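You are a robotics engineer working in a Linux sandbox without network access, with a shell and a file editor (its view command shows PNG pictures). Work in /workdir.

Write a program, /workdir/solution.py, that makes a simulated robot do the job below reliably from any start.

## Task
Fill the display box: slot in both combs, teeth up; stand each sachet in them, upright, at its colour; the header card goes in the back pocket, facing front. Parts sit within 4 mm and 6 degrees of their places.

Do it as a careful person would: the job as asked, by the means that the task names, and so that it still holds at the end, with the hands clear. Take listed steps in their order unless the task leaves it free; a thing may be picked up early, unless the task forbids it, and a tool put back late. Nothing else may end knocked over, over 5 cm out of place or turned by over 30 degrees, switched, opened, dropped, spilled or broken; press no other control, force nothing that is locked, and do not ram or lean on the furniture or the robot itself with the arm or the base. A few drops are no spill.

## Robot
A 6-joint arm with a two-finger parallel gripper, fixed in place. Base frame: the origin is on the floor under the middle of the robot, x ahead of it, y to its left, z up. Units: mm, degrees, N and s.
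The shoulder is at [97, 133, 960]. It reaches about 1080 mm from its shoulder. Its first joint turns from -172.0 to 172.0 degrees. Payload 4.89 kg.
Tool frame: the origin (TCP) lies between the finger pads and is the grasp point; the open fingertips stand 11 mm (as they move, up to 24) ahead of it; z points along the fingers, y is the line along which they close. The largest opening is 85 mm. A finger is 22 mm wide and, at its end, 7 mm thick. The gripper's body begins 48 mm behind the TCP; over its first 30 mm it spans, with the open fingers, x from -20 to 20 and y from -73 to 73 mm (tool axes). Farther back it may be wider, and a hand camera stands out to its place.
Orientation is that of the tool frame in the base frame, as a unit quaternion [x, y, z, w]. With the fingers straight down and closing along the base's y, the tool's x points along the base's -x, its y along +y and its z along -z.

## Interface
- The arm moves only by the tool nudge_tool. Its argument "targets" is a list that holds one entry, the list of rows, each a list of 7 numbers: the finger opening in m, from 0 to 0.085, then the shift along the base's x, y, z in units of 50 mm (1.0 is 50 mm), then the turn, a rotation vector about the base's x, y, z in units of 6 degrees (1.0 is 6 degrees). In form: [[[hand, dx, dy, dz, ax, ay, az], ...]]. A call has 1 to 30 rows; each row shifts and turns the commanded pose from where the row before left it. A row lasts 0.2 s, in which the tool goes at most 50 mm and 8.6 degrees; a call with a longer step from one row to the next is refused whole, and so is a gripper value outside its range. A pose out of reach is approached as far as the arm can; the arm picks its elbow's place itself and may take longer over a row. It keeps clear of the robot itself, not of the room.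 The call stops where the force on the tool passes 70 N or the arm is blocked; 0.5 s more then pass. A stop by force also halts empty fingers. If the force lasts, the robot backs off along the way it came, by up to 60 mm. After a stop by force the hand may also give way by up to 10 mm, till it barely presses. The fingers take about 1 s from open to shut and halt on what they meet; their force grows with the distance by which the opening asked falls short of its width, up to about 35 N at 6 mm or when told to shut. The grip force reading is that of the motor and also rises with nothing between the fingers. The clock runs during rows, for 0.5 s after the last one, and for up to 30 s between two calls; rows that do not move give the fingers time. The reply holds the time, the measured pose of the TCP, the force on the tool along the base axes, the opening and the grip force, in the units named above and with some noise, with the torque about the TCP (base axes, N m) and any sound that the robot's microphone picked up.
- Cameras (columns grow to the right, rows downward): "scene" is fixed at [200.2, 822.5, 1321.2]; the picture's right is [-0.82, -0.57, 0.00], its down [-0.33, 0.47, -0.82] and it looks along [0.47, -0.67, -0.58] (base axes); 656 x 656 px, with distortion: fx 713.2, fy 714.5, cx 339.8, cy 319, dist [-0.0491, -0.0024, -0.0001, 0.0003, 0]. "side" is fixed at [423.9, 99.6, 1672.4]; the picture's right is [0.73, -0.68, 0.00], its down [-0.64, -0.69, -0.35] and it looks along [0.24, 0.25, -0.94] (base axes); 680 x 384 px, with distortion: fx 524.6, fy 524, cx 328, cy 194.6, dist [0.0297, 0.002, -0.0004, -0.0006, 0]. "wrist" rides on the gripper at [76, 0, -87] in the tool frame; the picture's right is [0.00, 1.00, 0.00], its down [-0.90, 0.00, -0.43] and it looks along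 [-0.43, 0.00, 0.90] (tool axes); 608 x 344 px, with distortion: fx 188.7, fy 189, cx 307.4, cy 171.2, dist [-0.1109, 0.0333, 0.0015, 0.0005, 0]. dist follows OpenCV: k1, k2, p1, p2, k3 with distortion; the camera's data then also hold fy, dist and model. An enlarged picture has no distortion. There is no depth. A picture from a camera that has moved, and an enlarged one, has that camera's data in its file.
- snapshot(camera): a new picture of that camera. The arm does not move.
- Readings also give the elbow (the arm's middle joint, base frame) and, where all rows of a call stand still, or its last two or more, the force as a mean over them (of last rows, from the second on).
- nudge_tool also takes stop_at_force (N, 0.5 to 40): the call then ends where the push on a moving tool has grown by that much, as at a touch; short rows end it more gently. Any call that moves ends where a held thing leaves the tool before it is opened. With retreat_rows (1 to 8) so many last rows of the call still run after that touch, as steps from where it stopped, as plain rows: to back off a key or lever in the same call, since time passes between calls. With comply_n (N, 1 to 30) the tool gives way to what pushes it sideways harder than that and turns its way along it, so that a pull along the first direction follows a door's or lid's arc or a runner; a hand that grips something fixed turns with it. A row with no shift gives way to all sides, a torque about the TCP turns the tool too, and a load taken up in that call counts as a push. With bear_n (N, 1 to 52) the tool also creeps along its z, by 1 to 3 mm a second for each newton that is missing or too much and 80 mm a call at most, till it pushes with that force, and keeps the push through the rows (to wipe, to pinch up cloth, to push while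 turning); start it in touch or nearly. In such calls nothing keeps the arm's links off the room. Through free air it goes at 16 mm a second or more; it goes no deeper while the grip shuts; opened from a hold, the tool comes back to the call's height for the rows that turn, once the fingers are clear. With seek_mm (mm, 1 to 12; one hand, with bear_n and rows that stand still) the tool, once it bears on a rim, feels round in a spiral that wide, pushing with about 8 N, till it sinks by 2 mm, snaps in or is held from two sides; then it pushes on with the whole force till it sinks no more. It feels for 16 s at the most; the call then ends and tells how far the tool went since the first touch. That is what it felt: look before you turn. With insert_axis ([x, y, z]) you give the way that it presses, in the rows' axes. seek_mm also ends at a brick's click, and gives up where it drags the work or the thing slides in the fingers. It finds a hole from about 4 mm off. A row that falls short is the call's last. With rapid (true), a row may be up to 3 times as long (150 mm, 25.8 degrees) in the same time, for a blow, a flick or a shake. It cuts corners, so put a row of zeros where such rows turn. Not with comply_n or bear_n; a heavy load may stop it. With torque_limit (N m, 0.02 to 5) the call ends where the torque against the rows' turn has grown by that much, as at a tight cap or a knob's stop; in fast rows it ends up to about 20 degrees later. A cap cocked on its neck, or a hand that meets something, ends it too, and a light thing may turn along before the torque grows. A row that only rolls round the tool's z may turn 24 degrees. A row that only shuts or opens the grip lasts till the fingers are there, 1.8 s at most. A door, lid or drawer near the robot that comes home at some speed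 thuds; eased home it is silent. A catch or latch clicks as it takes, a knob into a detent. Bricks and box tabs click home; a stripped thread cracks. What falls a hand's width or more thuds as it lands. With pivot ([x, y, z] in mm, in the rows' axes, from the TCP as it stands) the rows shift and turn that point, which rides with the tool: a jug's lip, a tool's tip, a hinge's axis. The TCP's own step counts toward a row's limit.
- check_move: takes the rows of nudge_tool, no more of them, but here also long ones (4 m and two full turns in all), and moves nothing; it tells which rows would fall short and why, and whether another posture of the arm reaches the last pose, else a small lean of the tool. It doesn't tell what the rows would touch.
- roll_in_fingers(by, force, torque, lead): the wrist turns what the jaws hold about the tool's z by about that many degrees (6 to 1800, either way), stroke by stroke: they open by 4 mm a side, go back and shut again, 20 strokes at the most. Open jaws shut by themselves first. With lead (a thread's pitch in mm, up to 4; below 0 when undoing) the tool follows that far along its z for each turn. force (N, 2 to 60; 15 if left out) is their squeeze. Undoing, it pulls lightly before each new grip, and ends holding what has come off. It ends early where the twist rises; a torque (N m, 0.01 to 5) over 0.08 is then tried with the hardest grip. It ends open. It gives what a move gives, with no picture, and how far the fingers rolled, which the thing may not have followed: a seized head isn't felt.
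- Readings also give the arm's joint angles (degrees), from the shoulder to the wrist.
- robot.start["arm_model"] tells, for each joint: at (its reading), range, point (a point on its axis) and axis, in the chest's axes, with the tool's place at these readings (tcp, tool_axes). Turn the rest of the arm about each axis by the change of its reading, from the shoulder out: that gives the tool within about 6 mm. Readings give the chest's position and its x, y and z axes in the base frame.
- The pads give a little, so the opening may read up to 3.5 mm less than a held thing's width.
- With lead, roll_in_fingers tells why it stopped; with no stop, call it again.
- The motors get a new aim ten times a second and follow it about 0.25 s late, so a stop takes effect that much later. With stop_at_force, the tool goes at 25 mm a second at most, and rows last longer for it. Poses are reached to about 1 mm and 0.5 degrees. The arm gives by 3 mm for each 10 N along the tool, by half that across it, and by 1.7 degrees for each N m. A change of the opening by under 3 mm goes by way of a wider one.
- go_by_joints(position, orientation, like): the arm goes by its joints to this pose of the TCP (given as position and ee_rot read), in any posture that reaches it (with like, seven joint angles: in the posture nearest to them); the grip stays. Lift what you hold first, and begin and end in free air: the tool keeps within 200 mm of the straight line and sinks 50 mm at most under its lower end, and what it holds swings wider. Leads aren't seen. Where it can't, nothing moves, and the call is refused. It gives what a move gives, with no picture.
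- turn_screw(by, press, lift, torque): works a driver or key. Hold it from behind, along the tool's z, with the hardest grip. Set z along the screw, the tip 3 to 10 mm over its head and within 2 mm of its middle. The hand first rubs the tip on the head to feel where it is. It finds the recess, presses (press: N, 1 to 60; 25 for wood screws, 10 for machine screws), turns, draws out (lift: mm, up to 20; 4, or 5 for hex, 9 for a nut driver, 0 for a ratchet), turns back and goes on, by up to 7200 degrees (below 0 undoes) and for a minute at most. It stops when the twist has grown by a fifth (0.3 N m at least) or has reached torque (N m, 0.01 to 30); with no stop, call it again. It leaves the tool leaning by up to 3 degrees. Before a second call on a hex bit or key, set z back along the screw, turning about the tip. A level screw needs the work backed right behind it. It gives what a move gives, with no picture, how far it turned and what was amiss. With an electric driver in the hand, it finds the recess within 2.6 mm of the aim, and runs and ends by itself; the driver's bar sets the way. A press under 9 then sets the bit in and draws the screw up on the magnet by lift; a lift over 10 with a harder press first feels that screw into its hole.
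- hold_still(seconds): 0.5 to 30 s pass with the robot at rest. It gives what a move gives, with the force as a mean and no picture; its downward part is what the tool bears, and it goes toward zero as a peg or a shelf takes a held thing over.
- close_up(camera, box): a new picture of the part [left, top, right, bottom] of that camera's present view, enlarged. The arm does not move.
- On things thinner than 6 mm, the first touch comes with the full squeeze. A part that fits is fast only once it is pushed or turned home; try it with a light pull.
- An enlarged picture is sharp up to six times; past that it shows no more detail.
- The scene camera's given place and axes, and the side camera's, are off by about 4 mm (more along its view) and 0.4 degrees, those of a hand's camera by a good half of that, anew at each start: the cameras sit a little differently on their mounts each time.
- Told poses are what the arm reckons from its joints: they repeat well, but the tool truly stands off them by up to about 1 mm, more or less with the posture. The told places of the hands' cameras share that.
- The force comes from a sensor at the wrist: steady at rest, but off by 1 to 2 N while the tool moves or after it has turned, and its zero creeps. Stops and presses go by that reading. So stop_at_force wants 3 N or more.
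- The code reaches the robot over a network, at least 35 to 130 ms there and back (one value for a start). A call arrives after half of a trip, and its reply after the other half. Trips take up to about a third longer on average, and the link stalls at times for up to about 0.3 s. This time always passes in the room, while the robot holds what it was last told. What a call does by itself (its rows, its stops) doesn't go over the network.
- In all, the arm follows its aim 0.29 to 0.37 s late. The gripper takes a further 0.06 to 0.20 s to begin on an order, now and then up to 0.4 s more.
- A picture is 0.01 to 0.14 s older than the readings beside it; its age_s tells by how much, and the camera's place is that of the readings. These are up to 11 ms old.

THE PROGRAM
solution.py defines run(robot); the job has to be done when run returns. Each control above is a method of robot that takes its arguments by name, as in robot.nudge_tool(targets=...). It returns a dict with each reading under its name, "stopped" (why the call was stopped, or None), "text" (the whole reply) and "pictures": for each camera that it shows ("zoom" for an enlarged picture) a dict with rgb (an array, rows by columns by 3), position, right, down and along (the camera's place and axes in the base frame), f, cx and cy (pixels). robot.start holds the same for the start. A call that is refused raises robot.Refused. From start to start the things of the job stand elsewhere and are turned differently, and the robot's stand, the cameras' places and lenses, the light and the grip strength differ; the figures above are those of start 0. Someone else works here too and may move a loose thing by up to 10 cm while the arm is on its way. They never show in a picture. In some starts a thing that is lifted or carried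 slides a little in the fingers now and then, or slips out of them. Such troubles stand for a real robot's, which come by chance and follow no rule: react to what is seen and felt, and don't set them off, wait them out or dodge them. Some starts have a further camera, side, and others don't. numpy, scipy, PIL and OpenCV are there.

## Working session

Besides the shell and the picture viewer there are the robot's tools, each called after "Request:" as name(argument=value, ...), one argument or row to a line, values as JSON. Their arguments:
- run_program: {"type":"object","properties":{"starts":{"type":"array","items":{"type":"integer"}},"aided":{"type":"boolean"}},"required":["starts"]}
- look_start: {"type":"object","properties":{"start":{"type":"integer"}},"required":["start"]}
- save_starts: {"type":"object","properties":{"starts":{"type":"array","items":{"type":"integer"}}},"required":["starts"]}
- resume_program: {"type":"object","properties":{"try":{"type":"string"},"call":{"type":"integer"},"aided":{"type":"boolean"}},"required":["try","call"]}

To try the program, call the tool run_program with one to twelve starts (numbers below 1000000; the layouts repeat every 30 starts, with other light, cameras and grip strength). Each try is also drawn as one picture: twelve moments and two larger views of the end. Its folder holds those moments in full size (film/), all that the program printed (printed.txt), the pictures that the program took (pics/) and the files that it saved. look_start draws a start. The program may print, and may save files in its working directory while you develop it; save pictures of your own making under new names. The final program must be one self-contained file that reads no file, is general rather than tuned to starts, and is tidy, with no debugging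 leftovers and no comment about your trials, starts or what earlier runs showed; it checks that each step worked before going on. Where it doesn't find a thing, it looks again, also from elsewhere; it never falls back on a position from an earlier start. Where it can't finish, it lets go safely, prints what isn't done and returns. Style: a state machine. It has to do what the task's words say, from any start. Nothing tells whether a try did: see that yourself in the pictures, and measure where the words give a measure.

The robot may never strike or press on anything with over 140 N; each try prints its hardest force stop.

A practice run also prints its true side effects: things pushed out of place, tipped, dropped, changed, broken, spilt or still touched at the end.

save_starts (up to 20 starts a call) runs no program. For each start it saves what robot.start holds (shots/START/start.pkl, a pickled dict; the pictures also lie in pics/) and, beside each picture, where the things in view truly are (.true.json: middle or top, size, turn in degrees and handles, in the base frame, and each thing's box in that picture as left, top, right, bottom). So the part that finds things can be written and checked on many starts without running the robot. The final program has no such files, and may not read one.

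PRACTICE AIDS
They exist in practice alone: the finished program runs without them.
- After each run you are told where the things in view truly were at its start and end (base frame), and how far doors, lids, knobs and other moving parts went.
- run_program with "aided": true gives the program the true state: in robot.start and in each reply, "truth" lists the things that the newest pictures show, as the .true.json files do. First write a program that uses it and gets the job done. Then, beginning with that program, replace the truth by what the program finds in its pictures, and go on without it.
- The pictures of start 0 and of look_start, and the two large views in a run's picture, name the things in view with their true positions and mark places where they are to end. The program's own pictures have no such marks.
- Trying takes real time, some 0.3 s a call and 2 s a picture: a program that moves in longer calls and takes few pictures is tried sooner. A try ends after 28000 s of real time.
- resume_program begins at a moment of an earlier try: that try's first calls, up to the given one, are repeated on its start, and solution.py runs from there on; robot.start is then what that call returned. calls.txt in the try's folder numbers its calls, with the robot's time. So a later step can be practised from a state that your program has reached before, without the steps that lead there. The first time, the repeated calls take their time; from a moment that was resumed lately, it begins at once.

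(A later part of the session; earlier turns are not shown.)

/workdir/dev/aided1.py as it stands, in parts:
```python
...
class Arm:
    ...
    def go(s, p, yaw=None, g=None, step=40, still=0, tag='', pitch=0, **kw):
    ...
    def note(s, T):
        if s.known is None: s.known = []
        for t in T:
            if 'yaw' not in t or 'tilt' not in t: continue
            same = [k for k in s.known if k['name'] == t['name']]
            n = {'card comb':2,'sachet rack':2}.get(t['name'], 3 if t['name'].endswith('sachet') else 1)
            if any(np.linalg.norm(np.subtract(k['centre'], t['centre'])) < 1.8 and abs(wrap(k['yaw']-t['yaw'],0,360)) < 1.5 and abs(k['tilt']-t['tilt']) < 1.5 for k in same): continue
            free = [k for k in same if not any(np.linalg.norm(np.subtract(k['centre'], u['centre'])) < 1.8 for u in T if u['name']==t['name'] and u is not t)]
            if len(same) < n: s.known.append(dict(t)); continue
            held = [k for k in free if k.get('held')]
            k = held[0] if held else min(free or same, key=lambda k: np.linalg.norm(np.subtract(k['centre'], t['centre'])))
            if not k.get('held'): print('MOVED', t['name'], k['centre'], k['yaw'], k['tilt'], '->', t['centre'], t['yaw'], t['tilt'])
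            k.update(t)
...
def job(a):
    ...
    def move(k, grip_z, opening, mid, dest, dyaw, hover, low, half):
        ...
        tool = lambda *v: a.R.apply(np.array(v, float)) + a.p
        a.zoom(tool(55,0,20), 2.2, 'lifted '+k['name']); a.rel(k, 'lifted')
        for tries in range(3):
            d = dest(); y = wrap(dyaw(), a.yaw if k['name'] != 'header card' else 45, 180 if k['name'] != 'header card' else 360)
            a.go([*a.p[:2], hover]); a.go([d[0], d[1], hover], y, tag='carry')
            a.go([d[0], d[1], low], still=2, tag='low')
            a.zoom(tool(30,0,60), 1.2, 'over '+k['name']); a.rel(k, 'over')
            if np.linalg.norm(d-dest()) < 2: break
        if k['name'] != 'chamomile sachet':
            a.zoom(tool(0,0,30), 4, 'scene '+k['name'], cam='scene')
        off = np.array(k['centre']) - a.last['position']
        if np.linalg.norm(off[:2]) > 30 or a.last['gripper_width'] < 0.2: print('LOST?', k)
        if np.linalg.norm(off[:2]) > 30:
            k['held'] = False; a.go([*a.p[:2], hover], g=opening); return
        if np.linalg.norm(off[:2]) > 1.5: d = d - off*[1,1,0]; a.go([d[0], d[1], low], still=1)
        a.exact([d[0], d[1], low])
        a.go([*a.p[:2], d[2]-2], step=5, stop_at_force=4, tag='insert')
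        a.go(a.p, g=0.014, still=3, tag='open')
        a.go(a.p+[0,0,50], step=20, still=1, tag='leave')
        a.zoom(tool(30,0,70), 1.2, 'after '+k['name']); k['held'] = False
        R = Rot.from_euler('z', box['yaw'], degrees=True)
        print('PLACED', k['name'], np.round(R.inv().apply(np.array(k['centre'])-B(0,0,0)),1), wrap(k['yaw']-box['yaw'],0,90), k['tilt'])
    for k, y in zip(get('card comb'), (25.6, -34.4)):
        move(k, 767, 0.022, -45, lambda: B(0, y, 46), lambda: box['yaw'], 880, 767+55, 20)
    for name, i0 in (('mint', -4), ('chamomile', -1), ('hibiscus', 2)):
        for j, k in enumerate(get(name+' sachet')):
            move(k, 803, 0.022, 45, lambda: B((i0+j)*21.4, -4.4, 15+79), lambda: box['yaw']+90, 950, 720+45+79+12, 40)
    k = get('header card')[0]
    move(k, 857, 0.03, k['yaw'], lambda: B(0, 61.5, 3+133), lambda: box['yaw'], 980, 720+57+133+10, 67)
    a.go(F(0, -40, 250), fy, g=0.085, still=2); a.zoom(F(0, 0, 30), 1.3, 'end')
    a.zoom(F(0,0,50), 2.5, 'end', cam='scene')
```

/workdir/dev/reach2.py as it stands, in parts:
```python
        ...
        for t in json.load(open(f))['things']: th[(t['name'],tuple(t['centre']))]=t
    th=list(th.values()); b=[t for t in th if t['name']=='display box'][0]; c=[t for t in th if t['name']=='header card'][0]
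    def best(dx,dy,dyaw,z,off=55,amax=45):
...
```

View /workdir/pics/a.jpg

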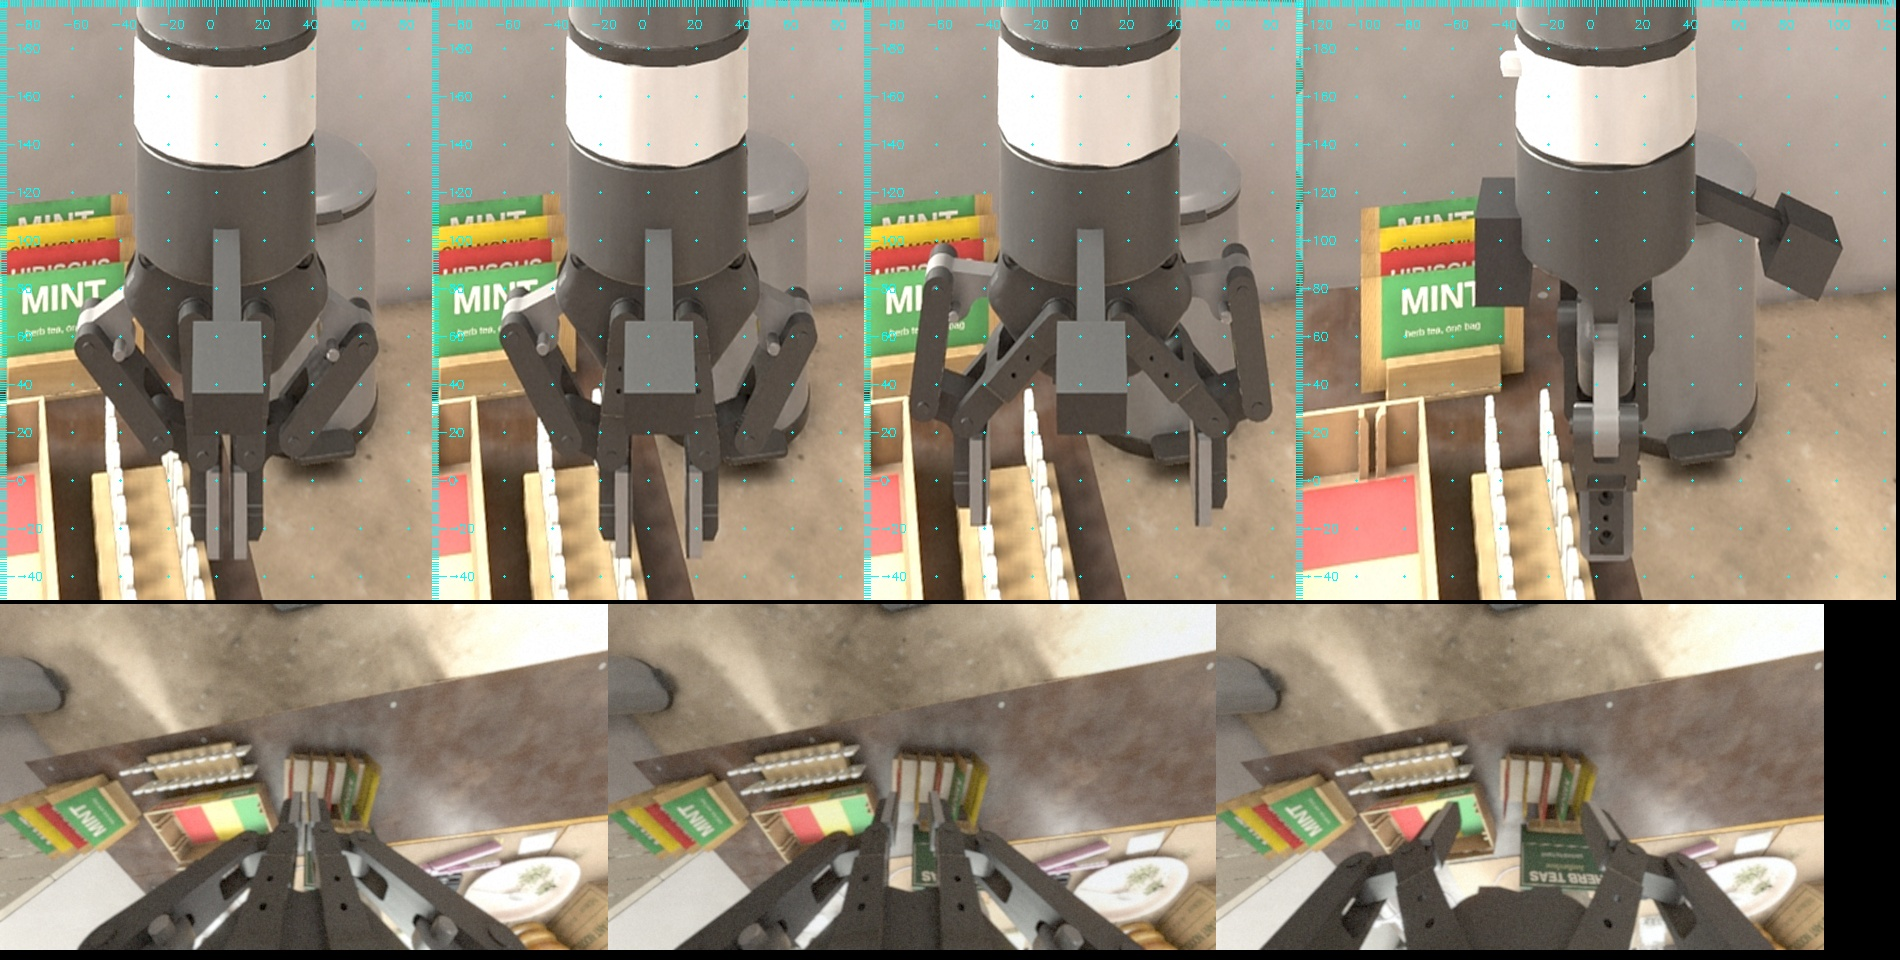

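```bash
cd /workdir; cat > dev/p1_geometry.py <<'E'
"""Fill the display box with its two combs, the sachets and the header card.

Things are found by colour, then measured by fitting their known shapes to the edges in the
hand camera's pictures. Lengths are in mm and angles in degrees; poses are 4 x 4 matrices.
"""
import itertools
from dataclasses import dataclass, field

import cv2
import numpy as np
from scipy.ndimage import gaussian_filter1d, maximum_filter1d
from scipy.optimize import least_squares
from scipy.spatial.transform import Rotation

# ---------------------------------------------------------------- poses

X, Y, Z = np.eye(3)


def pose(x=0.0, y=0.0, z=0.0, rx=0.0, ry=0.0, rz=0.0):
    """A shift and a turn given as a rotation vector."""
    matrix = np.eye(4)
    matrix[:3, :3] = cv2.Rodrigues(np.radians([rx, ry, rz]))[0]
    matrix[:3, 3] = x, y, z
    return matrix


def twist(matrix):
    """The six numbers from which pose() makes this matrix."""
    return np.r_[matrix[:3, 3], Rotation.from_matrix(matrix[:3, :3]).as_rotvec(degrees=True)]


def inverse(matrix):
    return np.linalg.inv(matrix)


def transform(matrix, points):
    return np.asarray(points, float) @ matrix[:3, :3].T + matrix[:3, 3]


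def shifted(matrix, shift):
    """The pose moved by a vector of the base frame."""
    return pose(*shift) @ matrix


def heading(matrix):
    return np.degrees(np.arctan2(matrix[1, 0], matrix[0, 0]))


def wrapped(angle, period=360.0):
    return (angle + period / 2) % period - period / 2


def norm(vector):
    return float(np.linalg.norm(vector))


def grid(xs, ys, zs):
    return np.array(list(itertools.product(*map(np.atleast_1d, (xs, ys, zs)))), float)


E
cat > dev/p2_shapes.py <<'E'
# ---------------------------------------------------------------- shapes of the things
# Each shape has its origin in the middle of its foot, x along its long side and z up.
# The box's y points to its back; the card's print faces -y.

BOX_HALF_X, BOX_HALF_Y, WALL, RIM, BACK_RIM, FLOOR = 107.0, 67.0, 3.0, 45.0, 57.0, 3.5
INNER_Y = (-64.0, 55.5)
MIDDLE_Y = sum(INNER_Y) / 2
GUIDES_Y = (MIDDLE_Y + 30.0, MIDDLE_Y - 30.0)
POCKET_Y = 61.2
STRIPE, STRIPE_HALF_Y = 64.2, 57.0
PITCH, SLOT, SPINE, SLOTS = 21.4, 6.4, 12.0, 9
COMB_SIZE = (207.0, 4.0, 42.0)
SACHET_SIZE = (115.0, 5.0, 80.0)
CARD_SIZE = (150.0, 3.0, 135.0)
LABEL_HALF = 43.0
RACK_FLOOR = 4.0
COMB_RACK_SIZE, COMB_RACK_Y = (150.0, 62.0, 16.0), (-18.0, 18.0)
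SACHET_RACK_WIDTH, SACHET_RACK_TOP, SACHET_RACK_PITCH, SACHET_RACK_END = 80.0, 28.0, 31.0, 13.0
CARD_RACK_SIZE = (120.0, 26.0, 26.0)
COLOURS = ("green", "yellow", "red")


class Shape:
    """Blocks that hide and obstruct, and points on the edges that show in a picture."""

    def __init__(self, size):
        self.size = np.array(size, float)
        self.blocks = np.zeros((0, 2, 3))
        self.points, self.tangents, self.lighter = (np.zeros((0, 3)) for _ in range(3))

    def add_block(self, xs, ys, zs):
        block = np.sort(np.array([xs, ys, zs], float), axis=1).T
        self.blocks = np.concatenate([self.blocks, block[None]])

    def add_edge(self, start, end, lighter=(0, 0, 0), spacing=5.0):
        """lighter points along the face on the edge's lighter side, where that is known."""
        start, end = np.array(start, float), np.array(end, float)
        count = max(1, round(norm(end - start) / spacing))
        steps = (np.arange(count)[:, None] + 0.5) / count
        self.points = np.r_[self.points, start + steps * (end - start)]
        self.tangents = np.r_[self.tangents, np.tile((end - start) / norm(end - start), (count, 1))]
        self.lighter = np.r_[self.lighter, np.tile(lighter, (count, 1))]

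    def add_top(self, xs, ys, z, spacing=5.0):
        """The outline of a light face that looks up."""
        (x0, x1), (y0, y1) = sorted(xs), sorted(ys)
        self.add_edge((x0, y0, z), (x1, y0, z), Y, spacing)
        self.add_edge((x0, y1, z), (x1, y1, z), -Y, spacing)
        self.add_edge((x0, y0, z), (x0, y1, z), X, spacing)
        self.add_edge((x1, y0, z), (x1, y1, z), -X, spacing)

    def outline(self, spacing=8.0):
        """Points round the foot and round the top."""
        half_x, half_y, height = self.size / (2, 2, 1)
        xs = np.linspace(-half_x, half_x, int(self.size[0] / spacing) + 2)
        return grid(xs, (-half_y, half_y), (0, height))


def box_shape():
    shape = Shape((2 * BOX_HALF_X, 2 * BOX_HALF_Y, BACK_RIM))
    outer, inner, back = BOX_HALF_X, BOX_HALF_X - WALL, BOX_HALF_Y - WALL
    shape.add_block((-outer, outer), (-BOX_HALF_Y, INNER_Y[0]), (0, RIM))
    shape.add_block((-outer, outer), (INNER_Y[1], INNER_Y[1] + WALL), (0, RIM))
    shape.add_block((-outer, outer), (back, BOX_HALF_Y), (0, BACK_RIM))
    shape.add_top((-outer, outer), (back, BOX_HALF_Y), BACK_RIM)
    shape.add_edge((-outer, -BOX_HALF_Y, RIM), (outer, -BOX_HALF_Y, RIM), Y)
    shape.add_edge((-inner, INNER_Y[0], RIM), (inner, INNER_Y[0], RIM), -Y)
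    for side in (-1, 1):
        shape.add_block((side * inner, side * outer), (-BOX_HALF_Y, back), (0, RIM))
        shape.add_edge((side * outer, -BOX_HALF_Y, RIM), (side * outer, back, RIM), -side * X, 2.5)
        gaps = [INNER_Y[0], GUIDES_Y[1] - 9, GUIDES_Y[1] + 9, GUIDES_Y[0] - 9, GUIDES_Y[0] + 9, INNER_Y[1]]
        for y0, y1 in zip(gaps[::2], gaps[1::2]):
            shape.add_edge((side * inner, y0, RIM), (side * inner, y1, RIM), side * X, 2.5)
        for guide, way in itertools.product(GUIDES_Y, (-1, 1)):
            rib_x, rib_y = (side * (inner - 8), side * inner), guide + way * 8.3
            shape.add_block(rib_x, (guide + way * 4.0, rib_y), (0, RIM))
            shape.add_edge((rib_x[0], rib_y, RIM), (rib_x[1], rib_y, RIM), -way * Y, 2.5)
        for x in (side * 0.5 * STRIPE, side * 1.5 * STRIPE):
            shape.add_edge((x, MIDDLE_Y - STRIPE_HALF_Y, FLOOR), (x, MIDDLE_Y + STRIPE_HALF_Y, FLOOR))
        y = MIDDLE_Y + side * STRIPE_HALF_Y
        shape.add_edge((-1.5 * STRIPE, y, FLOOR), (1.5 * STRIPE, y, FLOOR))
    return shape


def comb_shape():
    shape = Shape(COMB_SIZE)
    half_x, half_y, top = shape.size / (2, 2, 1)
    bevel_x, shoulder = 3.0, top - 5.0
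    shape.add_block((-half_x, half_x), (-half_y, half_y), (0, SPINE))
    for middle in (np.arange(SLOTS + 1) - SLOTS / 2) * PITCH:
        x0, x1 = np.clip(middle + np.array([-1, 1]) * (PITCH - SLOT) / 2, -half_x, half_x)
        shape.add_block((x0, x1), (-half_y, half_y), (0, shoulder))
        shape.add_block((x0 + bevel_x, x1 - bevel_x), (-half_y, half_y), (0, top))
        shape.add_top((x0 + bevel_x, x1 - bevel_x), (-half_y, half_y), top, 2.5)
        for x, way in ((x0, 1), (x1, -1)):
            shape.add_edge((x, -half_y, shoulder), (x, half_y, shoulder), (way * bevel_x, 0, 5.0), 2.0)
            for y in (-half_y, half_y):
                shape.add_edge((x, y, SPINE), (x, y, shoulder), spacing=12.0)
    for middle in (np.arange(SLOTS) - (SLOTS - 1) / 2) * PITCH:
        shape.add_top((middle - SLOT / 2, middle + SLOT / 2), (-half_y, half_y), SPINE, 4.0)
    return shape


def sachet_shape():
    shape = Shape(SACHET_SIZE)
    half_x, half_y, top = shape.size / (2, 2, 1)
    shape.add_block((-half_x, half_x), (-0.4, 0.4), (0, top))
    shape.add_block((-38, 38), (-2.0, 2.0), (10, top - 10))
    shape.add_edge((-half_x, 0, top), (half_x, 0, top), spacing=4.0)
    shape.add_edge((-half_x, 0, 0), (half_x, 0, 0), spacing=8.0)
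    for side in (-1, 1):
        shape.add_edge((side * half_x, 0, 0), (side * half_x, 0, top), spacing=4.0)
        for y in (-1.2, 1.2):
            shape.add_edge((side * LABEL_HALF, y, 0), (side * LABEL_HALF, y, top), spacing=4.0)
    return shape


def card_shape():
    shape = Shape(CARD_SIZE)
    half_x, half_y, top = shape.size / (2, 2, 1)
    shape.add_block((-half_x, half_x), (-half_y, half_y), (0, top))
    for y in (-half_y, half_y):
        shape.add_edge((-half_x, y, top), (half_x, y, top), spacing=4.0)
        for x in (-half_x, half_x):
            shape.add_edge((x, y, 0), (x, y, top), spacing=4.0)
    for x, z in itertools.product((-half_x, half_x), (0, top)):
        shape.add_edge((x, -half_y, z), (x, half_y, z), spacing=1.0)
    return shape


def rack_shape(size, slots_y, gap):
    """A bar with slots that run along x."""
    shape = Shape(size)
    half_x, half_y, top = shape.size / (2, 2, 1)
    cuts = np.r_[-half_y, np.add.outer(slots_y, (-gap / 2, gap / 2)).ravel(), half_y]
    for ys in cuts.reshape(-1, 2):
        shape.add_block((-half_x, half_x), ys, (0, top))
        shape.add_top((-half_x, half_x), ys, top)
    shape.slots_y = list(slots_y)
    return shape


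def sachet_rack_shape(count):
    length = (count - 1) * SACHET_RACK_PITCH + 2 * SACHET_RACK_END
    slots_y = (np.arange(count) - (count - 1) / 2) * SACHET_RACK_PITCH
    return rack_shape((SACHET_RACK_WIDTH, length, SACHET_RACK_TOP), slots_y, 6.0)


def hand_shape(opening):
    """The gripper in the tool frame, without its camera."""
    shape = Shape((40, 146, 100))
    half = opening / 2
    rise = 13.0 * (opening / 85.0) ** 2.5
    shape.add_block((-20, 20), (-38, 38), (-100, -48))
    for side in (-1, 1):
        shape.add_block((-11, 11), (side * half, side * (half + 7.5)), (-14 - rise, 24 - rise))
        shape.add_block((-11, 11), (side * half, side * (half + 14)), (-14 - rise, 18 - rise))
        shape.add_block((-18, 18), (side * 0.8 * half, side * (half + 30)), (-35 - rise, -13 - rise))
        shape.add_block((-20, 20), (side * 0.4 * half, side * (0.6 * half + 46)), (-55 - rise, -30 - rise))
        shape.add_block((-20, 20), (0, side * 73), (-100, -48))
    return shape


BOX, COMB, SACHET, CARD = box_shape(), comb_shape(), sachet_shape(), card_shape()
COMB_RACK = rack_shape(COMB_RACK_SIZE, COMB_RACK_Y, 4.6)
CARD_RACK = rack_shape(CARD_RACK_SIZE, (0.0,), 4.0)


@dataclass(eq=False)
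class Body:
    """A thing and where it is believed to be."""
    name: str
    shape: Shape
    pose: np.ndarray
    colour: str = None
    holder: "Body" = None


E
cat > dev/p3_fit.py <<'E'
# ---------------------------------------------------------------- measuring in pictures

class View:
    """An undistorted picture. mount is the camera's six-number offset from its told pose."""

    def __init__(self, picture, mount=None, hand=None):
        self.rgb = np.asarray(picture["rgb"], np.float32)
        self.f, self.centre = picture["f"], np.array([picture["cx"], picture["cy"]])
        axes = np.array([picture["right"], picture["down"], picture["along"]], float).T
        self.told = pose(*picture["position"])
        self.told[:3, :3] = Rotation.from_matrix(axes).as_matrix()
        self.mount = np.zeros(6) if mount is None else mount
        self.hand = hand
        self._colours = None

    @property
    def pose(self):
        return self.told @ pose(*self.mount)

    def project(self, points, camera=None):
        local = transform(inverse(self.pose if camera is None else camera), points)
        return self.centre + self.f * local[..., :2] / np.maximum(local[..., 2:], 1.0)

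    def shows(self, points, bodies, border=3):
        """Which points lie in the picture and are hidden neither by a body nor by the hand."""
        pixels = self.project(points)
        seen = np.all((pixels >= border) & (pixels < np.array(self.rgb.shape[1::-1]) - border), axis=1)
        for body in [*bodies, *([self.hand] if self.hand else [])]:
            back = inverse(body.pose)
            starts = transform(back, points[seen])[:, None]
            rays = transform(back, self.pose[:3, 3]) - starts
            rays[rays == 0] = 1e-9
            low = (body.shape.blocks[:, 0] + 0.1 - starts) / rays
            high = (body.shape.blocks[:, 1] - 0.1 - starts) / rays
            enter, leave = np.minimum(low, high).max(axis=2), np.maximum(low, high).min(axis=2)
            seen[seen] = ~np.any((np.maximum(enter, 0.002) < leave) & (enter < 0.9), axis=1)
        return seen

    def sample(self, image, pixels):
        pixels = np.asarray(pixels, np.float32)
        return cv2.remap(image, pixels[..., 0], pixels[..., 1], cv2.INTER_LINEAR, borderMode=cv2.BORDER_REPLICATE)

    @property
    def colours(self):
        if self._colours is None:
            self._colours = colour_maps(self.rgb)
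        return self._colours


class Trace:
    """The visible edge points of some bodies in one view, and the contrast across each."""

    STEP = 0.5

    def __init__(self, view, bodies, others):
        self.view = view
        points = np.concatenate([transform(body.pose, body.shape.points) for body in bodies])
        tangents = np.concatenate([body.shape.tangents @ body.pose[:3, :3].T for body in bodies])
        lighter = np.concatenate([body.shape.lighter @ body.pose[:3, :3].T for body in bodies])
        pixels = view.project(points)
        along = view.project(points + tangents) - pixels
        length = np.linalg.norm(along, axis=1)
        scale = view.f / np.linalg.norm(points - view.pose[:3, 3], axis=1)
        self.seen = view.shows(points, [*bodies, *others]) & (length > 0.15 * scale)
        self.points, self.pixels = points[self.seen], pixels[self.seen]
        self.along = along[self.seen] / length[self.seen, None]
        self.across = self.along[:, ::-1] * (1, -1)
        towards = view.project(self.points + 0.1 * lighter[self.seen]) - self.pixels
        self.polarity = np.sign(np.round(np.sum(towards * self.across, axis=1), 3))

    def scan(self, reach):
        """Measure the contrast up to reach pixels to either side of each point."""
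        self.half = int(np.ceil(reach / self.STEP)) + 2
        offsets = np.arange(-self.half - 6, self.half + 7) * self.STEP
        line = self.pixels[:, None] + offsets[:, None] * self.across[:, None]
        profile = np.mean([self.view.sample(self.view.rgb, line + k * self.along[:, None])
                           for k in (-2, -1, 0, 1, 2)], axis=0)
        slope = gaussian_filter1d(profile, 0.7 / self.STEP, axis=1, order=1)[:, 6:-6] / self.STEP
        level = gaussian_filter1d(profile.mean(axis=2), 2 / self.STEP, axis=1)[:, 6:-6]
        self.slope = np.linalg.norm(slope, axis=2)
        contrast = self.slope / (level + 25)
        wrong_way = self.polarity[:, None] * slope.sum(axis=2) < 0
        self.strength = np.where(wrong_way, 0.3, 1.0) * contrast ** 2 / (contrast ** 2 + 0.07 ** 2)
        self.peaks = np.zeros(self.slope.shape, bool)
        self.peaks[:, 1:-1] = (self.slope[:, 1:-1] >= self.slope[:, :-2]) & (self.slope[:, 1:-1] > self.slope[:, 2:])

    def nearest_edges(self, reach):
        """The offset in pixels and the strength of the best edge near each point."""
        self.scan(reach)
        offsets = np.arange(-self.half, self.half + 1) * self.STEP
        merit = self.peaks * self.strength * np.exp(-0.5 * (offsets / (0.7 * reach)) ** 2)
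        rows, best = np.arange(len(merit)), np.clip(merit.argmax(axis=1), 1, 2 * self.half - 1)
        before, peak, after = (self.slope[rows, best + k] for k in (-1, 0, 1))
        fraction = np.clip(0.5 * (before - after) / np.minimum(before - 2 * peak + after, -1e-6), -0.5, 0.5)
        return offsets[best] + fraction * self.STEP, (self.peaks * self.strength)[rows, best]

    def sensitivity(self, frame):
        """Pixels across each edge for a unit of each of the six motions of a frame."""
        arms = self.points - frame[:3, 3]
        motions = [*frame[:3, :3].T, *(np.radians(np.cross(axis, arms)) for axis in frame[:3, :3].T)]
        return np.stack([np.sum((self.view.project(self.points + 0.1 * motion) - self.pixels) * self.across, axis=1)
                         for motion in motions], axis=1) / 0.1


def traces_of(bodies, views, others):
    traces = [Trace(view, bodies, others) for view in views]
    return [trace for trace in traces if len(trace.points) >= 4]


def move_together(bodies, motion):
    for body in bodies:
        body.pose = motion @ body.pose


def search_edges(bodies, views, others, spans, frame):
    """Try the motions of the frame within spans on a grid; move the bodies by the best one."""
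    traces = traces_of(bodies, views, others)
    if not traces:
        return
    spans = np.array(spans, float)
    gains = np.concatenate([trace.sensitivity(frame) for trace in traces])
    sweep = spans * np.sqrt(np.mean(gains ** 2, axis=0))
    step = 0.6
    while np.prod(2 * np.ceil(sweep / step) + 1) * len(gains) > 1.5e7:
        step *= 1.15
    axes = [np.linspace(-span, span, 2 * int(np.ceil(pixels / step)) + 1) for span, pixels in zip(spans, sweep)]
    motions = np.stack(np.meshgrid(*axes, indexing="ij"), axis=-1).reshape(-1, 6).astype(np.float32)
    for trace in traces:
        trace.scan(min(150.0, (np.abs(gains) @ spans).max()) + 2)
    ridges = np.concatenate([trace.peaks * trace.strength for trace in traces])
    ridges = maximum_filter1d(ridges, 1 + 2 * int(step / Trace.STEP), axis=1)
    ridges = gaussian_filter1d(ridges, max(0.6, 0.5 * step) / Trace.STEP, axis=1).astype(np.float32)
    half = traces[0].half
    score = np.zeros(len(motions), np.float32)
    for ridge, gain in zip(ridges, (gains / Trace.STEP).astype(np.float32)):
        score += ridge.take((motions @ gain + (half + 0.5)).astype(np.int32), mode="clip")
    score *= 1 - 0.02 * np.sum((motions / np.maximum(spans, 1e-6)) ** 2, axis=1)
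    move_together(bodies, frame @ pose(*motions[score.argmax()]) @ inverse(frame))


def fit_edges(bodies, views, others, searches, spread, pivot=None):
    """Move the bodies as one onto their edges; return the share of edge points that agree.

    searches lists the spans of coarse searches, and spread how far each of the six motions
    is expected to go. Both are in the first body's axes, about its origin or the pivot.
    """
    offset = pose(*(pivot if pivot is not None else (0, 0, 0)))
    start = bodies[0].pose @ offset
    for spans in searches:
        search_edges(bodies, views, others, spans, bodies[0].pose @ offset)
    stiffness = 1 / np.maximum(spread, 1e-3) ** 2
    agreement = 0.0
    for reach in (2.5, 2.0, 1.5, 1.5):
        traces = traces_of(bodies, views, others)
        if not traces:
            return 0.0
        frame = bodies[0].pose @ offset
        gains = np.concatenate([trace.sensitivity(frame) for trace in traces])
        offsets, strengths = np.concatenate([trace.nearest_edges(reach) for trace in traces], axis=1)
        gone, motion = twist(inverse(start) @ frame), np.zeros(6)
        for _ in range(5):
            weights = strengths / (1 + ((offsets - gains @ motion) / (0.35 * reach)) ** 2)
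            weighted = gains.T * weights
            motion = np.linalg.solve(weighted @ gains + np.diag(stiffness), weighted @ offsets - stiffness * gone)
        move_together(bodies, frame @ pose(*motion) @ inverse(frame))
        agreement = float(np.mean((np.abs(offsets - gains @ motion) < 1.0) & (strengths > 0.35)))
    return agreement


def calibrate(box, views, others):
    """Find the hand camera's offset, and the box's pose, from views of the box from several sides."""
    mount = views[0].mount
    matches = []
    for view in views:
        seen = Body(box.name, box.shape, box.pose.copy())
        agreement = fit_edges([seen], [view], others, [(9, 9, 0, 0, 0, 2.5), (2, 2, 7, 0, 0, 0)], (9, 9, 5, 0.6, 0.6, 3))
        if agreement < 0.5:
            continue
        trace = Trace(view, [seen], others)
        offsets, strengths = trace.nearest_edges(1.5)
        matches.append((view, transform(inverse(seen.pose), trace.points), trace.across,
                        trace.pixels + offsets[:, None] * trace.across, np.sqrt(strengths)))
    if len(matches) < 3:
        return False
    start = box.pose
    spread = np.r_[2.5, 2.5, 2.5, 0.25, 0.25, 0.25, 20, 20, 2.0, 5, np.tile([0.3, 0.3, 0.3, 0.05, 0.05, 0.05], len(matches))]

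    def box_pose(values):
        return start @ pose(*values[6:9], 0, 0, values[9])

    def misfits(values):
        parts = [values / spread]
        for (view, points, across, pixels, weights), play in zip(matches, values[10:].reshape(-1, 6)):
            camera = view.told @ pose(*values[:6]) @ pose(*play)
            off = np.sum((view.project(transform(box_pose(values), points), camera) - pixels) * across, axis=1)
            parts.append(weights * np.sign(off) * np.sqrt(2 * np.hypot(1, off / 0.5) - 2) * 0.5)
        return np.concatenate(parts)

    values = least_squares(misfits, np.zeros(len(spread)), x_scale=spread, diff_step=1e-4).x
    if np.abs(values / spread).max() > 5:
        return False
    mount[:] = values[:6]
    box.pose = box_pose(values)
    calibrate.values = values
    return True


E
cat > dev/devlib.py <<'E'
import pickle, glob, sys, time, os
D=os.path.dirname(os.path.abspath(__file__))
for f in sorted(glob.glob(D+'/p[0-9]_*.py')): exec(compile(open(f).read(), f, 'exec'))
np.set_printoptions(precision=2, suppress=True, linewidth=170)
def tile(ims, n):
    h=max(i.shape[0] for i in ims)+4; w=max(i.shape[1] for i in ims)+4
    o=np.zeros(((len(ims)+n-1)//n*h,n*w,3),np.uint8)
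    for k,i in enumerate(ims): o[k//n*h:k//n*h+i.shape[0],k%n*w:k%n*w+i.shape[1]]=i
    return o
def save(ims, n, name='a'): cv2.imwrite('/workdir/pics/%s.jpg'%name, tile(ims,n), [cv2.IMWRITE_JPEG_QUALITY,90])
def tool_of(s):
    T=pose(*s['p']); T[:3,:3]=Rotation.from_quat(s['q']).as_matrix(); return T
def view_of(s, mount):
    if s.get('cam','wrist')!='wrist': return View(s['pic'])
    return View(s['pic'], mount, Body('hand', hand_shape(s.get('w',85)), tool_of(s)))
def draw(view, bodies, others=(), sc=1.5, text='', gamma=0.7):
    im=(255*(view.rgb[...,::-1]/255)**gamma).astype(np.uint8); im=cv2.resize(im,None,fx=sc,fy=sc,interpolation=cv2.INTER_CUBIC)
    for t in traces_of(bodies,[view],others) if bodies else []:
        o,s=t.nearest_edges(1.5)
        for p,oo,ss in zip(t.pixels,o,s):
            cv2.circle(im,tuple(np.round(((p+0.5)*sc-0.5)*8).astype(int)),8,(255,255,0) if abs(oo)<1 and ss>0.35 else (255,0,255),-1,cv2.LINE_AA,3)
    cv2.putText(im,text,(5,18),0,0.55,(0,255,255),1,cv2.LINE_AA)
    return im
def bodies_of(truth):
    out=[]
    for t in truth:
        n=t['name']
        if 'yaw' not in t: continue
        sh={'display box':BOX,'card comb':COMB,'header card':CARD,'comb rack':COMB_RACK,'card rack':CARD_RACK}.get(n); yaw=t['yaw']; col=None
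        if n.endswith(' sachet'): sh=SACHET; col={'mint':'green','chamomile':'yellow','hibiscus':'red'}[n.split()[0]]
        if n=='sachet rack': sh=sachet_rack_shape(5 if max(t['size'])>135 else 4); yaw+=90
        if n in('comb rack','card rack'): yaw-=90
        if sh is None: continue
        z=720 if n.endswith(('rack','box')) else t['centre'][2]-sh.size[2]/2
        out.append(Body(n,sh,pose(*t['centre'][:2],z,0,0,yaw),col))
    return out
E
cat > dev/t1.py <<'E'
from devlib import *
for run in ['007_start0','008_start2','008_start3','008_start4','008_start12','008_start16']:
    S=pickle.load(open(f'../runs/{run}/shots.pkl','rb'))['shots']
    mount=np.zeros(6); V=[view_of(s,mount) for s in S[:6]]
    Bs=bodies_of(S[1]['truth']); box=Bs[0]; T0=box.pose.copy()
    t=time.time(); ok=calibrate(box,[V[1]]+V[3:6],Bs[1:])
    print(run,ok,'%.1fs'%(time.time()-t),mount,twist(inverse(T0)@box.pose), np.abs(calibrate.values[10:].reshape(-1,6)).max(0))
    if run=='007_start0':
        ims=[draw(v,[box],Bs[1:]) for v in V[3:5]]; pickle.dump((mount,box.pose),open('cal0.pkl','wb'))
save(ims,2)
E
cd dev; python3 t1.py
```

```text
007_start0 True 0.6s [ 1.29  2.15 -1.28  0.28  0.16 -0.09] [ 0.54 -0.26 -1.32  0.    0.   -0.09] [0.16 0.17 0.16 0.04 0.03 0.02]
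008_start2 True 0.6s [-0.24 -0.   -1.3   0.04  0.34  0.02] [ 0.93 -0.58 -0.72  0.    0.   -0.13] [0.16 0.18 0.14 0.03 0.03 0.01]
008_start3 True 0.6s [-0.05  2.46  1.41  0.43  0.16  0.04] [ 0.75  0.05  0.16  0.    0.   -0.13] [0.07 0.16 0.06 0.03 0.02 0.01]
008_start4 True 0.5s [ 1.47  1.81 -1.24  0.08  0.05 -0.09] [ 0.56 -0.16 -1.21  0.    0.   -0.1 ] [0.11 0.08 0.09 0.02 0.02 0.  ]
008_start12 True 0.5s [-0.04  4.02  2.47  0.18 -0.11 -0.11] [-0.6   0.49  0.33  0.    0.    0.3 ] [0.06 0.1  0.17 0.02 0.03 0.1 ]
008_start16 True 0.6s [-0.5   0.16  0.51 -0.06  0.23  0.07] [-0.15 -0.31  0.25  0.    0.   -0.02] [0.07 0.07 0.15 0.01 0.02 0.  ]
```

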